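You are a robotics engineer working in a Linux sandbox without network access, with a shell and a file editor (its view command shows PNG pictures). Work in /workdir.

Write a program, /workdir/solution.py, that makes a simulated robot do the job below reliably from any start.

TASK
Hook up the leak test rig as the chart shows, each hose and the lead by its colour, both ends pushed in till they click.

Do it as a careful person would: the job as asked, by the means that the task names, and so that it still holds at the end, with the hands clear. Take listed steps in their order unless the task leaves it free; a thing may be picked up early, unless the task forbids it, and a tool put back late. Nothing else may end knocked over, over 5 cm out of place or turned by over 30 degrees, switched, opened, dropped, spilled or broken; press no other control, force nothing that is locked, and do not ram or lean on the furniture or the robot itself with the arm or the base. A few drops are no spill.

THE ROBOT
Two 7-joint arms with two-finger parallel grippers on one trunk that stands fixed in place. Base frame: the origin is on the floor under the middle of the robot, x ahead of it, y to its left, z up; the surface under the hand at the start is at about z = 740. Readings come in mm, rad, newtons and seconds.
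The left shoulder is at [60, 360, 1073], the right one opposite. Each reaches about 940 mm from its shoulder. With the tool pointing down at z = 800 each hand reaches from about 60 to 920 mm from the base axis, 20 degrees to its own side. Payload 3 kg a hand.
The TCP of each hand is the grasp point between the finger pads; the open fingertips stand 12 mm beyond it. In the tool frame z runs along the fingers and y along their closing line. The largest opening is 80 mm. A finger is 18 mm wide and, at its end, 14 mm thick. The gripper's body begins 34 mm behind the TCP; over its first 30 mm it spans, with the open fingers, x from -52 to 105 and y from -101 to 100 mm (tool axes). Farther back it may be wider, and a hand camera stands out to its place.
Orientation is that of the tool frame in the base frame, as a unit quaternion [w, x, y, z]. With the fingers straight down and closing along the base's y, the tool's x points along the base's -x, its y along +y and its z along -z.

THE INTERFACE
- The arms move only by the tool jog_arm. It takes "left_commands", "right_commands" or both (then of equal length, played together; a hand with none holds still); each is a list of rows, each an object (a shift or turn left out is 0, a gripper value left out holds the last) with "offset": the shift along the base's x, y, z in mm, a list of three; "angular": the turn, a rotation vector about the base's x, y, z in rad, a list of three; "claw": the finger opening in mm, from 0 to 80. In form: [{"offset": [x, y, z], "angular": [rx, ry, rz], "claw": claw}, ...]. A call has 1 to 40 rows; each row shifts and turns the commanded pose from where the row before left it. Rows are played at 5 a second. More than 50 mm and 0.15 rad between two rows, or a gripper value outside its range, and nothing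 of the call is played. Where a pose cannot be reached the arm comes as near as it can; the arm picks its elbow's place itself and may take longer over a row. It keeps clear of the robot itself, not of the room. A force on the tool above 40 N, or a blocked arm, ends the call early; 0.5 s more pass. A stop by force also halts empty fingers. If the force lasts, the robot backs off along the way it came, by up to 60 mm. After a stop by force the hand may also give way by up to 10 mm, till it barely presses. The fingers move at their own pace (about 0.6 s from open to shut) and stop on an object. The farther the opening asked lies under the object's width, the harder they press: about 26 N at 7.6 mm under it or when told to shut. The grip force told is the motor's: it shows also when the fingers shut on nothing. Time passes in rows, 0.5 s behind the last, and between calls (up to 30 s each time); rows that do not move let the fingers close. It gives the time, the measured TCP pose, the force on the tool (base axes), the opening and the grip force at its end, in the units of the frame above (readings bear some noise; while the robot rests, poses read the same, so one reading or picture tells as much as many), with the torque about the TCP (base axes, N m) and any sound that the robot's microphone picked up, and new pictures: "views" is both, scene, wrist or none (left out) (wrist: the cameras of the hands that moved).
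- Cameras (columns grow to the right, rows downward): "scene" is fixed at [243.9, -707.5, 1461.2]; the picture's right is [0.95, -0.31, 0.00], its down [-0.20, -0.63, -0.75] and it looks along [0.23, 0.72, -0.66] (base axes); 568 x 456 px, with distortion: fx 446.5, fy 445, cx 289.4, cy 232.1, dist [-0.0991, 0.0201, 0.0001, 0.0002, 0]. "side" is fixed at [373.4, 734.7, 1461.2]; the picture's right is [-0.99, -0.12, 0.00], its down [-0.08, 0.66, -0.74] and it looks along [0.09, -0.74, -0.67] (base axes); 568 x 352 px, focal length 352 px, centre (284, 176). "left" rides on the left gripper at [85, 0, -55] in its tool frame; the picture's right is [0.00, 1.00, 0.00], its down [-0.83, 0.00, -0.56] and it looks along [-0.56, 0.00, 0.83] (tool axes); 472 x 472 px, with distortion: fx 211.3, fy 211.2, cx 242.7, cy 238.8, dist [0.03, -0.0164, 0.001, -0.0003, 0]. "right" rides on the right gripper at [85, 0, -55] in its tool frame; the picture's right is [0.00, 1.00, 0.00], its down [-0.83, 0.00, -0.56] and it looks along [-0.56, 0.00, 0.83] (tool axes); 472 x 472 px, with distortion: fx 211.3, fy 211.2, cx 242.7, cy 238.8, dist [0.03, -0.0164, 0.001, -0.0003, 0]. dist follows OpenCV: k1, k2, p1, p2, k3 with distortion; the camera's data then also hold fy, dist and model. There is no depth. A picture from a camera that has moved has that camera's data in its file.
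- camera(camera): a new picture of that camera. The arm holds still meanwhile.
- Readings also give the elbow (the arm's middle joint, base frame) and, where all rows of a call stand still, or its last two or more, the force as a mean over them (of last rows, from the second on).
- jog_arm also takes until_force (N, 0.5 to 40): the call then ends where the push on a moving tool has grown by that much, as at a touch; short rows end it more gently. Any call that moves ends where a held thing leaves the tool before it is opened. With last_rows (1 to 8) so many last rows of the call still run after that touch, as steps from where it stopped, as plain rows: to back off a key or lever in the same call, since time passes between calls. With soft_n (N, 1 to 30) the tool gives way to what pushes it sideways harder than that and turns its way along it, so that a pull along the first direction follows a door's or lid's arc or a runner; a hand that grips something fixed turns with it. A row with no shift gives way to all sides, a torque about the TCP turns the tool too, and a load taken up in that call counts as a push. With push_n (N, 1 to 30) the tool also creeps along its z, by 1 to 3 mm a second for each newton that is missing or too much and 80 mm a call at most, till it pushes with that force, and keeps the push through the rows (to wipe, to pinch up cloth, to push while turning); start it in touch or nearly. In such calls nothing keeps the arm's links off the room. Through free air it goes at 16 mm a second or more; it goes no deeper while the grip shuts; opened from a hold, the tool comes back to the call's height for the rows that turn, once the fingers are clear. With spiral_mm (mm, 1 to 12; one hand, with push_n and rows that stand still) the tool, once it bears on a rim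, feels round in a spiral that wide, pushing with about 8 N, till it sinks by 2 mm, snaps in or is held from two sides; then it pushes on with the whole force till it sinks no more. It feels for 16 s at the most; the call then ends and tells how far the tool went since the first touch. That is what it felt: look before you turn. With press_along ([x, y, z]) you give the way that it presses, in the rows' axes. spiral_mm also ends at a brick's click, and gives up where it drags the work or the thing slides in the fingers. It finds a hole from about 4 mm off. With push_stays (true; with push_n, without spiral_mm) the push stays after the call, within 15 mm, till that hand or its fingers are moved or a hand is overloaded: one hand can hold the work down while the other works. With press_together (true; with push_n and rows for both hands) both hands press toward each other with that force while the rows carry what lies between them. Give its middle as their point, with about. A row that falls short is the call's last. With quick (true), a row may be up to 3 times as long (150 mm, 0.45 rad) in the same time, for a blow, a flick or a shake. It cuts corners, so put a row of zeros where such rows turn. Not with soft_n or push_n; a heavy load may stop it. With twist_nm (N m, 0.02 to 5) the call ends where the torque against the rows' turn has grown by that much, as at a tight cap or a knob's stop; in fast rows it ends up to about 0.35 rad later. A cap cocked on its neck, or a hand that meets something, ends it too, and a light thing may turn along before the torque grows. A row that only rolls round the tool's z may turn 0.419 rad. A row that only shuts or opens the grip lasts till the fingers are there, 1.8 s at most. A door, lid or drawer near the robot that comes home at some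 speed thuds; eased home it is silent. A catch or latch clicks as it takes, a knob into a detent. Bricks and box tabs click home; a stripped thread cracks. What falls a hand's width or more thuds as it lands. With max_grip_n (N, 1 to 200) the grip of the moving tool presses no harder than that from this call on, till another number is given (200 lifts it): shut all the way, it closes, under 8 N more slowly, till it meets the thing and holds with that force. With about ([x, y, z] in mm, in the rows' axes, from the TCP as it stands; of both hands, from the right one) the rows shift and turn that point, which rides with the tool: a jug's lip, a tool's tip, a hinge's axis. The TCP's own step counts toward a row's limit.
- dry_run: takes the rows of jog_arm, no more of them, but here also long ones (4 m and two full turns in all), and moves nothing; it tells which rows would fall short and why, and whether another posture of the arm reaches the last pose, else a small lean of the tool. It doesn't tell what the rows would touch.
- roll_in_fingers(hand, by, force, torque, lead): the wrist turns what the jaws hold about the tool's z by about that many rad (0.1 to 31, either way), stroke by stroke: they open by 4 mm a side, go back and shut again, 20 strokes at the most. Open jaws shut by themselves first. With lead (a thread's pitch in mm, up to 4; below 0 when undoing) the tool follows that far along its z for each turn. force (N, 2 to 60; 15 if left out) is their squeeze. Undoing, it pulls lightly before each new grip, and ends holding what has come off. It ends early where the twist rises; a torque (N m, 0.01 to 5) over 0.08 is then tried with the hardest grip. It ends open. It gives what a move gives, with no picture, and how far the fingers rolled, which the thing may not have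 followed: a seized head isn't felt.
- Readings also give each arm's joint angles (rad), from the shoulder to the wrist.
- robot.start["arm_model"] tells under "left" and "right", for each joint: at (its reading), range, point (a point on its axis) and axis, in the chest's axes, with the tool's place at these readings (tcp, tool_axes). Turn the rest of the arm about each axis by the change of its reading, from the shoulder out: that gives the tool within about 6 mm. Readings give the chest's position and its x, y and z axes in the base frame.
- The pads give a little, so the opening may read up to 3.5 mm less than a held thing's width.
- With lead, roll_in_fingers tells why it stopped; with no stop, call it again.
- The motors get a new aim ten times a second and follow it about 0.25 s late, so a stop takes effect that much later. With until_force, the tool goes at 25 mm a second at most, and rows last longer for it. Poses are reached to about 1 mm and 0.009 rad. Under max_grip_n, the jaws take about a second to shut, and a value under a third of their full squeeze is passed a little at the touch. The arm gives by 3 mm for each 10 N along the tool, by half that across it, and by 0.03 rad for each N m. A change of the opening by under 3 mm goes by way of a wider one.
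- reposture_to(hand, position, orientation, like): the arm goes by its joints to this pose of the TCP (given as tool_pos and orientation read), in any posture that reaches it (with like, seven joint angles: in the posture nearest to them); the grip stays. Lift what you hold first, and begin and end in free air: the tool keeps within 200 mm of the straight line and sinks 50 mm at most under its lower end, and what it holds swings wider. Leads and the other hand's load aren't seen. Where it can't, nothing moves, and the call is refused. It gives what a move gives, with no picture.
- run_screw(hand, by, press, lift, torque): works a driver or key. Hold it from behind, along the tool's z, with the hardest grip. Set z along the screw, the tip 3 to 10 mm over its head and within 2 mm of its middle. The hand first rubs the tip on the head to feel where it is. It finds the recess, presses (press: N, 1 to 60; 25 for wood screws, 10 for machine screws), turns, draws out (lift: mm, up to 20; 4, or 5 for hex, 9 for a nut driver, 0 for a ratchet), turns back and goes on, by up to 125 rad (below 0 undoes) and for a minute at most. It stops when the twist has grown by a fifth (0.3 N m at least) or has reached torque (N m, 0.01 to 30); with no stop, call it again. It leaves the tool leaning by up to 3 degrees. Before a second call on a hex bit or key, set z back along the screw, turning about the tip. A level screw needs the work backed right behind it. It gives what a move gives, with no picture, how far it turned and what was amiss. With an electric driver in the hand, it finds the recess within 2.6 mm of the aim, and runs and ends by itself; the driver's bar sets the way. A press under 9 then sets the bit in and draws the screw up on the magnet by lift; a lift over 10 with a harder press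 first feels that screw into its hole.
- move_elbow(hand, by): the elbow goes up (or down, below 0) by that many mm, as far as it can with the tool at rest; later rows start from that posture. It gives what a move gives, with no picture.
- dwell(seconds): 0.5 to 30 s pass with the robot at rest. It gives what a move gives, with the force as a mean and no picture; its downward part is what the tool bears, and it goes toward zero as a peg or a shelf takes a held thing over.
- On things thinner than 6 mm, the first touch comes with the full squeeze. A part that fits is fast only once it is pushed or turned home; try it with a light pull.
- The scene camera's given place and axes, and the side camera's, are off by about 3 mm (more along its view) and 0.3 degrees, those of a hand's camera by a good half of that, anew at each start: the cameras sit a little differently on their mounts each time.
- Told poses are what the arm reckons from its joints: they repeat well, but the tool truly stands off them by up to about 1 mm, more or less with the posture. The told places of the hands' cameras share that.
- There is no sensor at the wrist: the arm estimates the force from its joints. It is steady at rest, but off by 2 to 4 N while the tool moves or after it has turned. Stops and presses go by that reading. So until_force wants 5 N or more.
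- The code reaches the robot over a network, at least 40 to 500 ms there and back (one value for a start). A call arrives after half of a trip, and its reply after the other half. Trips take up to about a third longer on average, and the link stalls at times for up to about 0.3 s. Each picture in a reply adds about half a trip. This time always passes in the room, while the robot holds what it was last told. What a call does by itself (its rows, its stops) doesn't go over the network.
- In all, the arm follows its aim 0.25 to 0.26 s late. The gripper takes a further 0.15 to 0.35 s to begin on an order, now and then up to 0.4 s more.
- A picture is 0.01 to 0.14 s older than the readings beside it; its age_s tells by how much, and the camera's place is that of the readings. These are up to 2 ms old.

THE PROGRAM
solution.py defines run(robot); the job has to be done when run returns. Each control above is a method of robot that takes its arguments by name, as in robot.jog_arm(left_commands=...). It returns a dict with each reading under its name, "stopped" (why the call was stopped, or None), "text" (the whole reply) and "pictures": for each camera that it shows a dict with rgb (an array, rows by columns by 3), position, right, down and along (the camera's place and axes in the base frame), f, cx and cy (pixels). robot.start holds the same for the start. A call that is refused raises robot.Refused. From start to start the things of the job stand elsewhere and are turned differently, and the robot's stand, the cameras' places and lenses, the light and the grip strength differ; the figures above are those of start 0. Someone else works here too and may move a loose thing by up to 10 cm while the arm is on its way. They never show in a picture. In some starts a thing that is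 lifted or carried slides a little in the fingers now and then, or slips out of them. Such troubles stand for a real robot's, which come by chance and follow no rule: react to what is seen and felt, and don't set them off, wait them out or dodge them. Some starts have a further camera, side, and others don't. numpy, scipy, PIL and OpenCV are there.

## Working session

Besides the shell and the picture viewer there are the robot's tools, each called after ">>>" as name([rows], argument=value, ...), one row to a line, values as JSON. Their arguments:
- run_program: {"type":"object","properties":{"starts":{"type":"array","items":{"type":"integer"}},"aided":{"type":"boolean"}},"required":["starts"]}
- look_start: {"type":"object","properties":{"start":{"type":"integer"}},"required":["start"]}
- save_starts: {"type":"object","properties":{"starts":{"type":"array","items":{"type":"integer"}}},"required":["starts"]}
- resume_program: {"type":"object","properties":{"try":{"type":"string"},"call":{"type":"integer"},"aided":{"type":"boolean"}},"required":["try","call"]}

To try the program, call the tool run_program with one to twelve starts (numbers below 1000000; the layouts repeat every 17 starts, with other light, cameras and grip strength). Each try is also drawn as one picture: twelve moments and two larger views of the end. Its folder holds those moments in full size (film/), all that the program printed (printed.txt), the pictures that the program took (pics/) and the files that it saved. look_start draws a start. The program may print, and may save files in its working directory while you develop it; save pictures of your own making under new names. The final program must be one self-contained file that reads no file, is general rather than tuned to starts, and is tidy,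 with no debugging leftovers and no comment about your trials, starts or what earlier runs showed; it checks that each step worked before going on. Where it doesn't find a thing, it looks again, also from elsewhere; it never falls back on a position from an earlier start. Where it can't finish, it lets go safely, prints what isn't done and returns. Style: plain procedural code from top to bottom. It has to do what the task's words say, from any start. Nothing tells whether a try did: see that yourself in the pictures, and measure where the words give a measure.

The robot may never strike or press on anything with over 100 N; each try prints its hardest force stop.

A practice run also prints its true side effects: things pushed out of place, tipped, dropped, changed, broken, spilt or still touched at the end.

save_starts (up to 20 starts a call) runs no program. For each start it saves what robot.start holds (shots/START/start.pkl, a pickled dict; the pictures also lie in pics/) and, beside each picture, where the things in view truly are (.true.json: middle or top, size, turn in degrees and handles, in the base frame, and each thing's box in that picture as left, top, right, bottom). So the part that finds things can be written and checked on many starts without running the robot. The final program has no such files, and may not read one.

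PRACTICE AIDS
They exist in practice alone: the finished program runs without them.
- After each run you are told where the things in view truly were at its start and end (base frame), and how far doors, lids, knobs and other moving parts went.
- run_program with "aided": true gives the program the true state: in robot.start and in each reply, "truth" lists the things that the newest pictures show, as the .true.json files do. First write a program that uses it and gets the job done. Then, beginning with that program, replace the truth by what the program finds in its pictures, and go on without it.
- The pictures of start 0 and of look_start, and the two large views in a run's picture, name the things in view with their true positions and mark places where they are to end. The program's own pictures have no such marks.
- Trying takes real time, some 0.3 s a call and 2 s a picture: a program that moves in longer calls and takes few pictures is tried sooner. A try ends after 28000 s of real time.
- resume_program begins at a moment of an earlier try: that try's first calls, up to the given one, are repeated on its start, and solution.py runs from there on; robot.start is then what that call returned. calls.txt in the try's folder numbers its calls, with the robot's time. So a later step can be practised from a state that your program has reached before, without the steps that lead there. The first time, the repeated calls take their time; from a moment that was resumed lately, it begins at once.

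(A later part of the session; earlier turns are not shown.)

```bash
cd /workdir; ls; wc -l src/*.py; cat build.py
```

```text
base.py
build.py
cam.py
e1.py
e2.py
e3.py
e4.py
e5.py
e6.py
e7.py
e8.py
ed.py
go.sh
kin.py
lib.py
map1.py
mont.py
pics
ports.py
probe1.py
probe2.py
probe3.py
roll.py
runs
shots
show.py
sim.py
snap_a
snap_b
sol_015.py
sol_018.py
solution.py
src
src_t1
src_v1
src_v2
src_v3
src_v4
start0
t1.py
t10.py
t11.py
t12.py
t13.py
t14.py
t15.py
t16.py
t17.py
t18.py
t19.py
t2.py
t20.py
t21.py
t22.py
t23.py
t24.py
t25.py
t26.py
t27.py
t28.py
t29.py
t3.py
t30.py
t31.py
t32.py
t33.py
t34.py
t35.py
t36.py
t37.py
t4.py
t5.py
t6.py
t7.py
t8.py
t9.py
tr.py
u.py
v
v.py
vl.py
vm.py
vp.py
vr.py
   50 src/dev.py
   19 src/dev_collect.py
  180 src/p1_geometry.py
  295 src/p2_arms.py
  142 src/p3_rig.py
  243 src/p4_hoses.py
  429 src/p5_plan.py
  201 src/p6_act.py
 1559 total
import glob,sys
s=''.join(open(f).read() for f in sorted(glob.glob('src/p[0-9]*.py')))
if len(sys.argv)>1: s+=open('src/dev.py').read().replace('%LIMIT%',sys.argv[1])
compile(s,'x','exec');open('solution.py','w').write(s)
```

```bash
cd /workdir; cat src/p1_geometry.py src/p2*.py
```

```text
"""Hook up the leak test rig as its chart shows.

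The hand cameras find the ports and read the chart. The hoses are drawn apart to
their own sides, and then each end is picked up and pushed in till it clicks.

Lengths are in mm, angles in degrees. All work is done in the rig's frame: x into
the devices and zero at their fronts, y to the left along the row of ports and zero
at its middle, z up from the bench. A pose is (x, y, z, heading, lean): the hand's
camera lies toward the heading, and the fingers lean toward it.
"""
from collections import Counter
from itertools import chain as join, combinations, groupby, product
from types import SimpleNamespace

import cv2
import numpy as np
from scipy import ndimage
from scipy.sparse import coo_matrix
from scipy.sparse.csgraph import dijkstra
from scipy.spatial.transform import Rotation

HANDS = ("left", "right")
SIDE = {"left": 1, "right": -1}
COLOURS = ("yellow", "red", "blue", "green", "black")
HUES = np.array([(0.32, 0.16, -0.48), (0.41, -0.19, -0.21), (-0.36, -0.06, 0.42), (-0.19, 0.26, -0.07)])

BENCH_HEIGHT = 740.0    # in the base frame, roughly
PORTS = 10
PORT_HEIGHT = 50.0
RADIUS = 7.5            # of a coupling's body
BODY = 28.0             # length of a coupling's body
FERRULE = 10.0
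PIN = {"yellow": 16.0, "red": 16.0, "blue": 16.0, "green": 16.0, "black": 11.0}
HOSE = 440.0            # length between the ferrules
GRIP_BACK = 7.0         # of the TCP behind the middle of a coupling's body
STAND_OFF = -52.0       # x of the TCP from where a coupling is aimed at its port
LIFT = 32.0             # of a hose that is moved on the bench
CARRY = 95.0            # height of the TCP on the way to a port
HIGH = 240.0            # height from which the hands look and change their posture
CELL = 2.0              # of the bench map
LINK = 10.0             # between the points of a hose's line
RODS = 12               # in the chain that stands for a hose when a move is weighed
LEAST_EASE = 0.045      # rad that a posture must keep from trouble
SURE = 0.55             # the least score of a coupling in a picture


class Trouble(Exception):
    """A step did not work as planned."""


# ---------------------------------------------------------------- geometry

def unit(heading):
    """The level direction of a heading."""
    angle = np.radians(heading)
    return np.stack([np.cos(angle), np.sin(angle)], -1)


def heading_of(vector):
    return np.degrees(np.arctan2(vector[..., 1], vector[..., 0]))


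def wrap(angle):
    return (angle + 180) % 360 - 180


def tool_axes(poses):
    """The tool's axes, as matrix columns, for one pose or for an array of them."""
    poses = np.asarray(poses, float)
    heading, lean = np.radians(poses[..., 3]), np.radians(poses[..., 4])
    c, s, cl, sl = np.cos(heading), np.sin(heading), np.cos(lean), np.sin(lean)
    return np.stack([np.stack([c * cl, s * cl, sl], -1),
                     np.stack([s, -c, 0 * c], -1),
                     np.stack([c * sl, s * sl, -cl], -1)], -1)


def between(waypoints, step, turn):
    """Poses along the waypoints, at most step mm and turn degrees apart, without the first."""
    waypoints = np.asarray(waypoints, float)
    poses = []
    for start, end in zip(waypoints, waypoints[1:]):
        change = end - start
        count = max(1, int(np.ceil(max(np.linalg.norm(change[:3]) / step, np.hypot(*change[3:]) / turn))))
        poses += [start + change * k / count for k in range(1, count + 1)]
    return np.array(poses)


def grid(*ranges):
    return np.stack(np.meshgrid(*ranges, indexing="ij"), -1)


# ---------------------------------------------------------------- pictures

def take_picture(job, hand):
    """A picture from a hand's camera, with the camera's place in the rig's frame."""
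    data = job.robot.camera(camera=hand)["pictures"][hand]
    axes = np.array([data["right"], data["down"], data["along"]]) @ job.axes
    shift, turn = job.mounts[hand] @ axes
    return SimpleNamespace(
        rgb=np.asarray(data["rgb"], np.float32), hand=hand,
        place=(np.asarray(data["position"]) - job.origin) @ job.axes + shift,
        axes=Rotation.from_rotvec(turn).apply(axes),
        focal=np.array([data["f"], data.get("fy", data["f"])]),
        centre=np.array([data["cx"], data["cy"]]),
        dist=np.asarray(data.get("dist", np.zeros(5)), float),
        tool=measured_pose(job, hand), gap=job.reading[hand + "_finger_gap"])


def project(picture, points):
    """The pixels at which points show; far outside the picture for those out of view."""
    local = (np.asarray(points, float) - picture.place) @ picture.axes.T
    depth = np.maximum(local[..., 2], 1e-3)
    x, y = local[..., 0] / depth, local[..., 1] / depth
    k1, k2, p1, p2, k3 = picture.dist
    r2 = np.minimum(x * x + y * y, 3.0)
    gain = 1 + r2 * (k1 + r2 * (k2 + r2 * k3))
    bent = np.stack([x * gain + 2 * p1 * x * y + p2 * (r2 + 2 * x * x),
                     y * gain + p1 * (r2 + 2 * y * y) + 2 * p2 * x * y], -1)
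    return np.clip(bent * picture.focal + picture.centre, -3000, 3000)


def sample(image, pixels):
    """The image's values at an array of pixels; zero outside it."""
    flat = pixels.reshape(-1, 2).astype(np.float32)
    count = len(flat)
    flat = np.vstack([flat, np.zeros((-count % 1000, 2), np.float32)]).reshape(-1, 1000, 2)
    values = cv2.remap(image, flat, None, cv2.INTER_LINEAR, borderMode=cv2.BORDER_CONSTANT)
    return values.reshape(-1, *image.shape[2:])[:count].reshape(*pixels.shape[:-1], *image.shape[2:])


def box_points(xs, ys, zs, spacing):
    """Points along the edges of a box."""
    lines = [np.linspace(low, high, int(np.ceil(abs(high - low) / spacing)) + 1) for low, high in (xs, ys, zs)]
    edges = grid(lines[0], ys, zs), grid(xs, lines[1], zs), grid(xs, ys, lines[2])
    return np.unique(np.vstack([edge.reshape(-1, 3) for edge in edges]), axis=0)


def open_view(picture):
    """1 where the picture shows the room, 0 where the hand itself is in the way."""
    view = np.ones(picture.rgb.shape[:2], np.float32)
    parts = [box_points((-30, 30), (-101, 101), (-34, -45), 10)]
    for sign in (1, -1):
        inner = picture.gap / 2 - 1.5
        parts.append(box_points((-11, 11), (sign * inner, sign * (inner + 17)), (14, -9), 10))
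        parts.append(np.vstack([parts[-1][parts[-1][:, 2] < -8],
                                box_points((-13, 13), (sign * (inner + 2), sign * (inner + 31)), (-28, -40), 10)]))
    tcp, axes = picture.tool
    for part in parts:
        hull = cv2.convexHull(project(picture, tcp + part @ axes.T).round().astype(np.int32))
        cv2.fillConvexPoly(view, hull, 0)
    view[:2], view[-2:], view[:, :2], view[:, -2:] = 0, 0, 0, 0
    return cv2.erode(view, np.ones((5, 5)))


def find_tints(picture, window):
    """How much each pixel has of each hose colour, against its surroundings, and last whether it is in view."""
    view, rgb = open_view(picture), picture.rgb + 1
    balanced = rgb / np.median((rgb / rgb.mean(2, keepdims=True))[view > 0], 0)
    ratio = balanced / (cv2.medianBlur(np.minimum(balanced.mean(2), 255).astype(np.uint8), window)[..., None] + 1.0)
    level = ratio.mean(2, keepdims=True)
    chroma = ratio - level
    size, full = np.linalg.norm(chroma, axis=2, keepdims=True) + 1e-6, np.linalg.norm(HUES, axis=1)
    likeness = chroma @ HUES.T / size / full
    coloured = size / full * np.clip((likeness - 0.85) / 0.08, 0, 1)
    black = (0.8 - level) / 0.45 * np.clip((0.3 - size / level) / 0.12, 0, 1)
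    tints = np.clip(np.dstack([coloured, black, np.ones_like(level)]), 0, 1)
    picture.tints = (tints * view[..., None]).astype(np.float32)
    return picture


def tints_at(picture, points, channels):
    return sample(np.ascontiguousarray(picture.tints[..., channels]), project(picture, points))


def peaks(score, spacing, least):
    """Indices of the local maxima of a map that exceed least, best first."""
    found = np.argwhere((score == ndimage.maximum_filter(score, spacing)) & (score > least))
    return found[np.argsort(-score[tuple(found.T)])]


# ---------------------------------------------------------------- arms

def measured_pose(job, hand):
    """The TCP and the tool's axes as last read."""
    w, x, y, z = job.reading[hand + "_orientation"]
    tcp = (np.asarray(job.reading[hand + "_tool_pos"]) - job.origin) @ job.axes
    return tcp, job.axes.T @ Rotation.from_quat([x, y, z, w]).as_matrix()


def pose_of(tcp, axes, near=0.0):
    """The pose of a TCP and tool axes, with its heading within half a turn of near."""
    heading = heading_of(np.array([-axes[1, 1], axes[0, 1]]))
    return np.array([*tcp, near + wrap(heading - near), np.degrees(np.arctan2(axes[2, 0], -axes[2, 2]))])


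def where(job, hand, near=0.0):
    return pose_of(*measured_pose(job, hand), near)


def arm_chain(job, hand, angles):
    """For rows of joint angles: the TCPs, tool axes, Jacobians and joint places."""
    model = job.robot.start["arm_model"][hand]
    chest = job.axes.T @ np.array(job.reading["chest axes"]).T
    turn = np.tile(chest, (len(angles), 1, 1))
    shift = np.tile((np.array(job.reading["chest position"]) - job.origin) @ job.axes, (len(angles), 1))
    axes, places = [], []
    for axis, point, change in zip(np.array(model["axis"]), np.array(model["point"]), (angles - model["at"]).T):
        axes.append(turn @ axis)
        places.append(turn @ point + shift)
        turn = turn @ Rotation.from_rotvec(change[:, None] * axis).as_matrix()
        shift = places[-1] - turn @ point
    tcp = turn @ model["tcp"] + shift
    axes, places = np.stack(axes, 1), np.stack(places, 1)
    jacobian = np.concatenate([np.cross(axes, tcp[:, None] - places) / 1000, axes], 2).transpose(0, 2, 1)
    return tcp, turn @ np.array(model["tool_axes"]).T, jacobian, places


def step_to(job, hand, angles, pose):
    """The least change of the joints that brings the tool to a near pose, as the arm makes it."""
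    low, high = np.array(job.robot.start["arm_model"][hand]["range"]).T
    tcp, axes, jacobian, _ = arm_chain(job, hand, angles)
    twist = Rotation.from_matrix(tool_axes(pose) @ axes.transpose(0, 2, 1)).as_rotvec()
    error = np.concatenate([(pose[:3] - tcp) / 1000, twist], 1)[..., None]
    change, at_end = np.zeros_like(angles), np.zeros(angles.shape, bool)
    for _ in range(2):
        across = jacobian.transpose(0, 2, 1) * ~at_end[..., None]
        left = error - jacobian @ change[..., None]
        change = change + (across @ np.linalg.solve(jacobian @ across + 1e-4 * np.eye(6), left))[..., 0]
        change = change / np.maximum(np.abs(change).max(1, keepdims=True) / 0.7, 1)
        at_end = (angles + change < low) | (angles + change > high)
        change = np.clip(angles + change, low, high) - angles
    return angles + change


def postures_at(job, hand, pose):
    """Joint angles that reach a pose, found from beginnings all over the joints' ranges."""
    low, high = np.array(job.robot.start["arm_model"][hand]["range"]).T
    angles = job.random.uniform(low, high, (400, 7))
    angles[:, 3] = 2.3
    for _ in range(14):
        before, angles = angles, step_to(job, hand, angles, pose)
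    angles = angles[(np.abs(angles - before).max(1) < 0.005) & (np.minimum(angles - low, high - angles).min(1) > 0.05)]
    return angles[np.unique(np.round(angles / 0.15), axis=0, return_index=True)[1]]


def ease_of(job, hand, angles):
    """How far postures are from trouble, in rad."""
    low, high = np.array(job.robot.start["arm_model"][hand]["range"]).T
    tcp, axes, jacobian, places = arm_chain(job, hand, angles)
    shoulder, elbow, wrist = places[:, 0], places[:, 3], places[:, 4]
    forearm = np.stack([elbow, (elbow + wrist) / 2, wrist], 1)
    corners = tcp[:, None] + np.array([(0, 100, -60), (0, -100, -60), (110, 0, -70)]) @ axes.transpose(0, 2, 1)
    folded = 2.84 + 0.15 * (np.abs(angles[:, 4]) < 0.6)
    return np.min([np.minimum(angles - low, high - angles).min(1) + 0.06,                # a joint's end
                   angles[:, 3] - 0.65,                                                  # arm stretched
                   2 * (folded - angles[:, 3]),                                          # forearm at the shoulder
                   (np.linalg.norm((corners - shoulder[:, None])[..., :2], axis=2).min(1) - 125) / 200,
                   4 * np.linalg.svd(jacobian, compute_uv=False)[:, -1] - 0.1,           # singular posture
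                   (elbow[:, 2] - shoulder[:, 2] - 30) / 300,                            # elbow low
                   (SIDE[hand] * (elbow[:, 1] - shoulder[:, 1]) + 300) / 300,            # elbow at the other arm
                   (distance_to_rig(job, forearm).min(1) - 75) / 100], 0)


def follow(job, hand, angles, waypoints):
    """Where each posture ends when the tool follows waypoints, and its least ease on the way; below 0 if it fails."""
    angles, ease = angles.copy(), ease_of(job, hand, angles)
    for pose in between(waypoints, 25, 7):
        alive = ease > LEAST_EASE
        if not alive.any():
            break
        after = step_to(job, hand, step_to(job, hand, angles[alive], pose), pose)
        tcp, axes, _, _ = arm_chain(job, hand, after)
        missed = np.linalg.norm(tcp - pose[:3], axis=1) + 100 * np.abs(axes - tool_axes(pose)).max((1, 2)) > 2
        rushed = np.abs(after - angles[alive]).max(1) > 0.45
        angles[alive], ease[alive] = after, np.minimum(ease[alive], ease_of(job, hand, after)) * ~(missed | rushed)
    return angles, np.where(ease > LEAST_EASE, np.minimum(ease, 0.4), -1)


def oddness(job, hand, angles):
    """A small charge for postures far from the one that the arm began in, and a large one near those that failed."""
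    charge = 0.05 * np.linalg.norm(angles - job.robot.start["arm_model"][hand]["at"], axis=-1)
    return charge + sum(0.3 * np.exp(-2 * ((angles - failed) ** 2).sum(-1)) for failed in job.failed[hand])


def ways_up(job, pose):
    """Ways from a pose to a height at which the arm may change its posture, the plainest first."""
    x, y, z, heading, lean = pose
    over = np.clip(x, -100, -70)
    if z > PORT_HEIGHT:
        rise = [pose + (-16, 0, 50, 0, 0)]
    elif x > -120:
        rise = [at_height(pose, 80 if x < -90 else 140), at_height(pose, 175)]
    else:
        rise = [at_height(pose, 40), at_height(pose, 80) + (0.3 * (over - x), 0, 0, 0, 0)]
    away = (heading / 2, 33) if abs(heading) < 125 else (heading, -28)
    tops = [[(over, y, HIGH - 10, heading, lean / 4)], [(over, y, HIGH - 20, *away)]]
    for aside, turn in product((0, 130, -130), ((0, 50), (60, 15), (-60, 15))):
        tops.append([(-25, y + aside, height, *turn) for height in (HIGH - 25, HIGH + 10)])
    ways = (np.array([*rise, *top]) for top in tops if abs(top[0][3] - heading) < 130)
    return (way for way in ways if hand_room(job, between(way, 20, 10)).min() > min(5, hand_room(job, pose) - 1))


def best_ways_up(job, hand, angles, pose):
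    """For each posture at a pose: the first way up that it can follow, its posture at the top, and its ease."""
    ways, tops, ease = [None] * len(angles), angles.copy(), np.full(len(angles), -1.0)
    for way in ways_up(job, pose):
        left = np.flatnonzero(ease < 0.1)
        if len(left) <= len(angles) / 3:
            break
        for number, top, value in zip(left, *follow(job, hand, angles[left], [pose, *way])):
            if value > ease[number]:
                ways[number], tops[number], ease[number] = way, top, value
    return ways, tops, ease


def plan_arm(job, hand, path):
    """How an arm does best to follow a path: its first posture, and its ways down and up. None if it cannot."""
    first = postures_at(job, hand, path[0])
    last, ease = follow(job, hand, first, path)
    first, last, ease = first[ease > 0], last[ease > 0], ease[ease > 0]
    if not len(first):
        return None
    downs, tops, down_ease = best_ways_up(job, hand, first, path[0])
    ups, _, up_ease = best_ways_up(job, hand, last, path[-1])
    ease = np.min([down_ease, ease, up_ease], 0)
    merit = np.where(ease > 0, ease - oddness(job, hand, tops), -np.inf)
    best = merit.argmax()
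    if ease[best] <= 0:
        return None
    return SimpleNamespace(hand=hand, angles=tops[best], down=downs[best][::-1], up=ups[best], merit=merit[best])


def choose_arm(job, path):
    """The plan of the arm that follows a path best, or None if neither can."""
    middle = np.mean(path, 0)[1] + job.origin[1]
    arms = [plan_arm(job, hand, path) for hand in HANDS if out_of_reach(job, hand, path).max() < 40]
    return max(filter(None, arms), key=lambda arm: arm.merit + SIDE[arm.hand] * middle / 1500, default=None)


def can_reach(job, pose):
    """Whether either arm can come down to a pose."""
    for hand in HANDS:
        angles = postures_at(job, hand, pose) if out_of_reach(job, hand, pose) < 40 else []
        if len(angles) and any(follow(job, hand, angles, [pose, *way])[1].max() > 0 for way in ways_up(job, pose)):
            return True
    return False


def wrists_of(poses):
    return np.asarray(poses)[..., :3] - 210 * tool_axes(poses)[..., 2]


def out_of_reach(job, hand, poses, margin=0.0):
    """Roughly by how much poses are too near to a shoulder, too far from it or too far on the other side."""
    shoulder = arm_chain(job, hand, np.array([job.robot.start["arm_model"][hand]["at"]]))[3][0, 0]
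    distance = np.linalg.norm(wrists_of(poses) - shoulder, axis=-1)
    across = -SIDE[hand] * (np.asarray(poses)[..., 1] + job.origin[1])
    return np.maximum(np.max([230 - distance, distance - 735, across - 290], 0) + margin, 0)


def rows_through(job, hand, waypoints, step, turn):
    """The poses from a hand's present aim through waypoints, and the jog rows between them."""
    tcp, axes = job.aim[hand]
    poses = between([pose_of(tcp, axes, waypoints[0][3]), *waypoints], step, turn)
    rows = []
    for pose in poses:
        twist = Rotation.from_matrix(tool_axes(pose) @ axes.T).as_rotvec()
        rows.append({"offset": (job.axes @ (pose[:3] - tcp)).tolist(), "angular": (job.axes @ twist).tolist()})
        tcp, axes = pose[:3], tool_axes(pose)
    return poses, rows


def jog(job, hand, rows, **options):
    """Play rows with one hand. Gives the reason if they were stopped."""
    job.reading = job.robot.jog_arm(**{hand + "_commands": rows}, **options)
    job.heard += " " + str(job.reading.get("heard", ""))
    if job.reading["stopped"] or "push_n" in options:
        job.aim[hand] = measured_pose(job, hand)
    return job.reading["stopped"]


def move(job, hand, *waypoints, step=40.0, turn=7.5, claw=None, **options):
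    """Move a hand through waypoints. Gives the reason if it was stopped on the way."""
    poses, rows = rows_through(job, hand, waypoints, step, turn)
    if claw is not None:
        rows[0]["claw"] = float(claw)
    for begin in range(0, len(rows), 40):
        stopped = jog(job, hand, rows[begin:begin + 40], **options)
        if stopped:
            return stopped
        goal = poses[begin:begin + 40][-1]
        if np.abs(where(job, hand, goal[3]) - goal).max() > 6:
            job.aim[hand] = measured_pose(job, hand)
            return "it fell short"
        job.aim[hand] = goal[:3], tool_axes(goal)
    return None


def travel(job, hand, *waypoints, **options):
    """Move a hand through free air, and check that it arrived."""
    stopped = move(job, hand, *waypoints, **options)
    if stopped:
        raise Trouble(f"the {hand} hand did not get where it should ({stopped})")


def set_fingers(job, hand, gap):
    """Open or shut the fingers. Gives their gap."""
    jog(job, hand, [{"claw": float(gap)}])
    return job.reading[hand + "_finger_gap"]


def check_reach(job, hand, waypoints):
    """Ask the robot whether a hand can follow waypoints from where it is."""
    rows = rows_through(job, hand, waypoints, 150, 30)[1]
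    text = job.robot.dry_run(**{hand + "_commands": rows[:40]})["text"]
    if "would fall short" in text:
        raise Trouble(text)


def sweep_room(job, hand, first, last):
    """How much room an arm has to spare while its joints turn evenly from each first posture to each last one."""
    shares = np.linspace(0, 1, 17)[:, None, None]
    tcp, axes, _, places = arm_chain(job, hand, (first + shares * (last - first)).reshape(-1, 7))
    points = tcp[:, None] + HAND_POINTS[::2] @ axes.transpose(0, 2, 1)
    room = np.min([distance_to_rig(job, points).min(1) - 35, distance_to_rig(job, places[:, 3:]).min(1) - 90,
                   points[..., 2].min(1) - 120], 0).reshape(len(shares), -1)
    tcp = tcp.reshape(len(shares), -1, 3)
    astray = np.linalg.norm(tcp - tcp[0] - shares * (tcp[-1] - tcp[0]), axis=2)
    return np.min([room, 170 - astray, tcp[..., 2] - tcp[[0, -1], :, 2].min(0) + 40], 0)[1:].min(0)


def turn_joints(job, hand, tcp, axes, angles):
    """Bring a hand by its joints to a place, in the posture nearest to the angles."""
    x, y, z, w = Rotation.from_matrix(job.axes @ axes).as_quat()
    job.reading = job.robot.reposture_to(hand=hand, position=(job.origin + job.axes @ tcp).tolist(),
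                                         orientation=[w, x, y, z], like=angles.tolist())
    if job.reading["stopped"]:
        jog(job, hand, [{"offset": [-15, 0, 25]}] * 3)
    job.aim[hand] = measured_pose(job, hand)
    if np.linalg.norm(job.aim[hand][0] - tcp) > 10:
        raise Trouble(f"the {hand} arm did not take its posture")


def take_posture(job, hand, pose, angles=None):
    """Bring an empty hand to a pose high above the bench, by way of a second posture if the plain sweep is tight."""
    if angles is None:
        angles = postures_at(job, hand, pose)
        angles = angles[np.argmax(np.minimum(ease_of(job, hand, angles), 0.3) - oddness(job, hand, angles))]
    now = np.array([job.reading[hand + "_joint angles"]])
    plain = sweep_room(job, hand, now, angles)[0]
    if plain < 0:
        swerves = job.random.normal(size=(300, 7)) * job.random.uniform(0, 0.4, (300, 1))
        stops = now + job.random.uniform(0.3, 0.7, (300, 1)) * (angles - now) + swerves
        room = np.min([sweep_room(job, hand, now, stops), sweep_room(job, hand, stops, angles),
                       200 * ease_of(job, hand, stops)], 0)
        best = np.argmax(np.minimum(room, 20) - 10 * np.linalg.norm(swerves, axis=1))
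        if room[best] > plain:
            tcp, axes, _, _ = arm_chain(job, hand, stops[[best]])
            turn_joints(job, hand, tcp[0], axes[0], stops[best])
    turn_joints(job, hand, pose[:3], tool_axes(pose), angles)


def distance_to_rig(job, points, plugs=()):
    """How far points are from the devices, the chart, the plugged couplings and those to come; below 0 inside."""
    plugs = [((-BODY - FERRULE - 18, y - 10, PORT_HEIGHT - 20), (0, y + 10, PORT_HEIGHT + 9))
             for y in job.ports[sorted({*job.plugged, *plugs}), 1]]
    distance = np.full(points.shape[:-1], 1000, np.float32)
    points = np.ascontiguousarray(np.moveaxis(points, -1, 0), np.float32)
    for low, high in job.boxes + plugs:
        beyond = [np.maximum(low[k] - points[k], points[k] - high[k]) for k in range(3)]
        outside = np.sqrt(sum(np.maximum(part, 0) ** 2 for part in beyond))
        distance = np.minimum(distance, outside + np.minimum(np.maximum.reduce(beyond), 0))
    return distance
```

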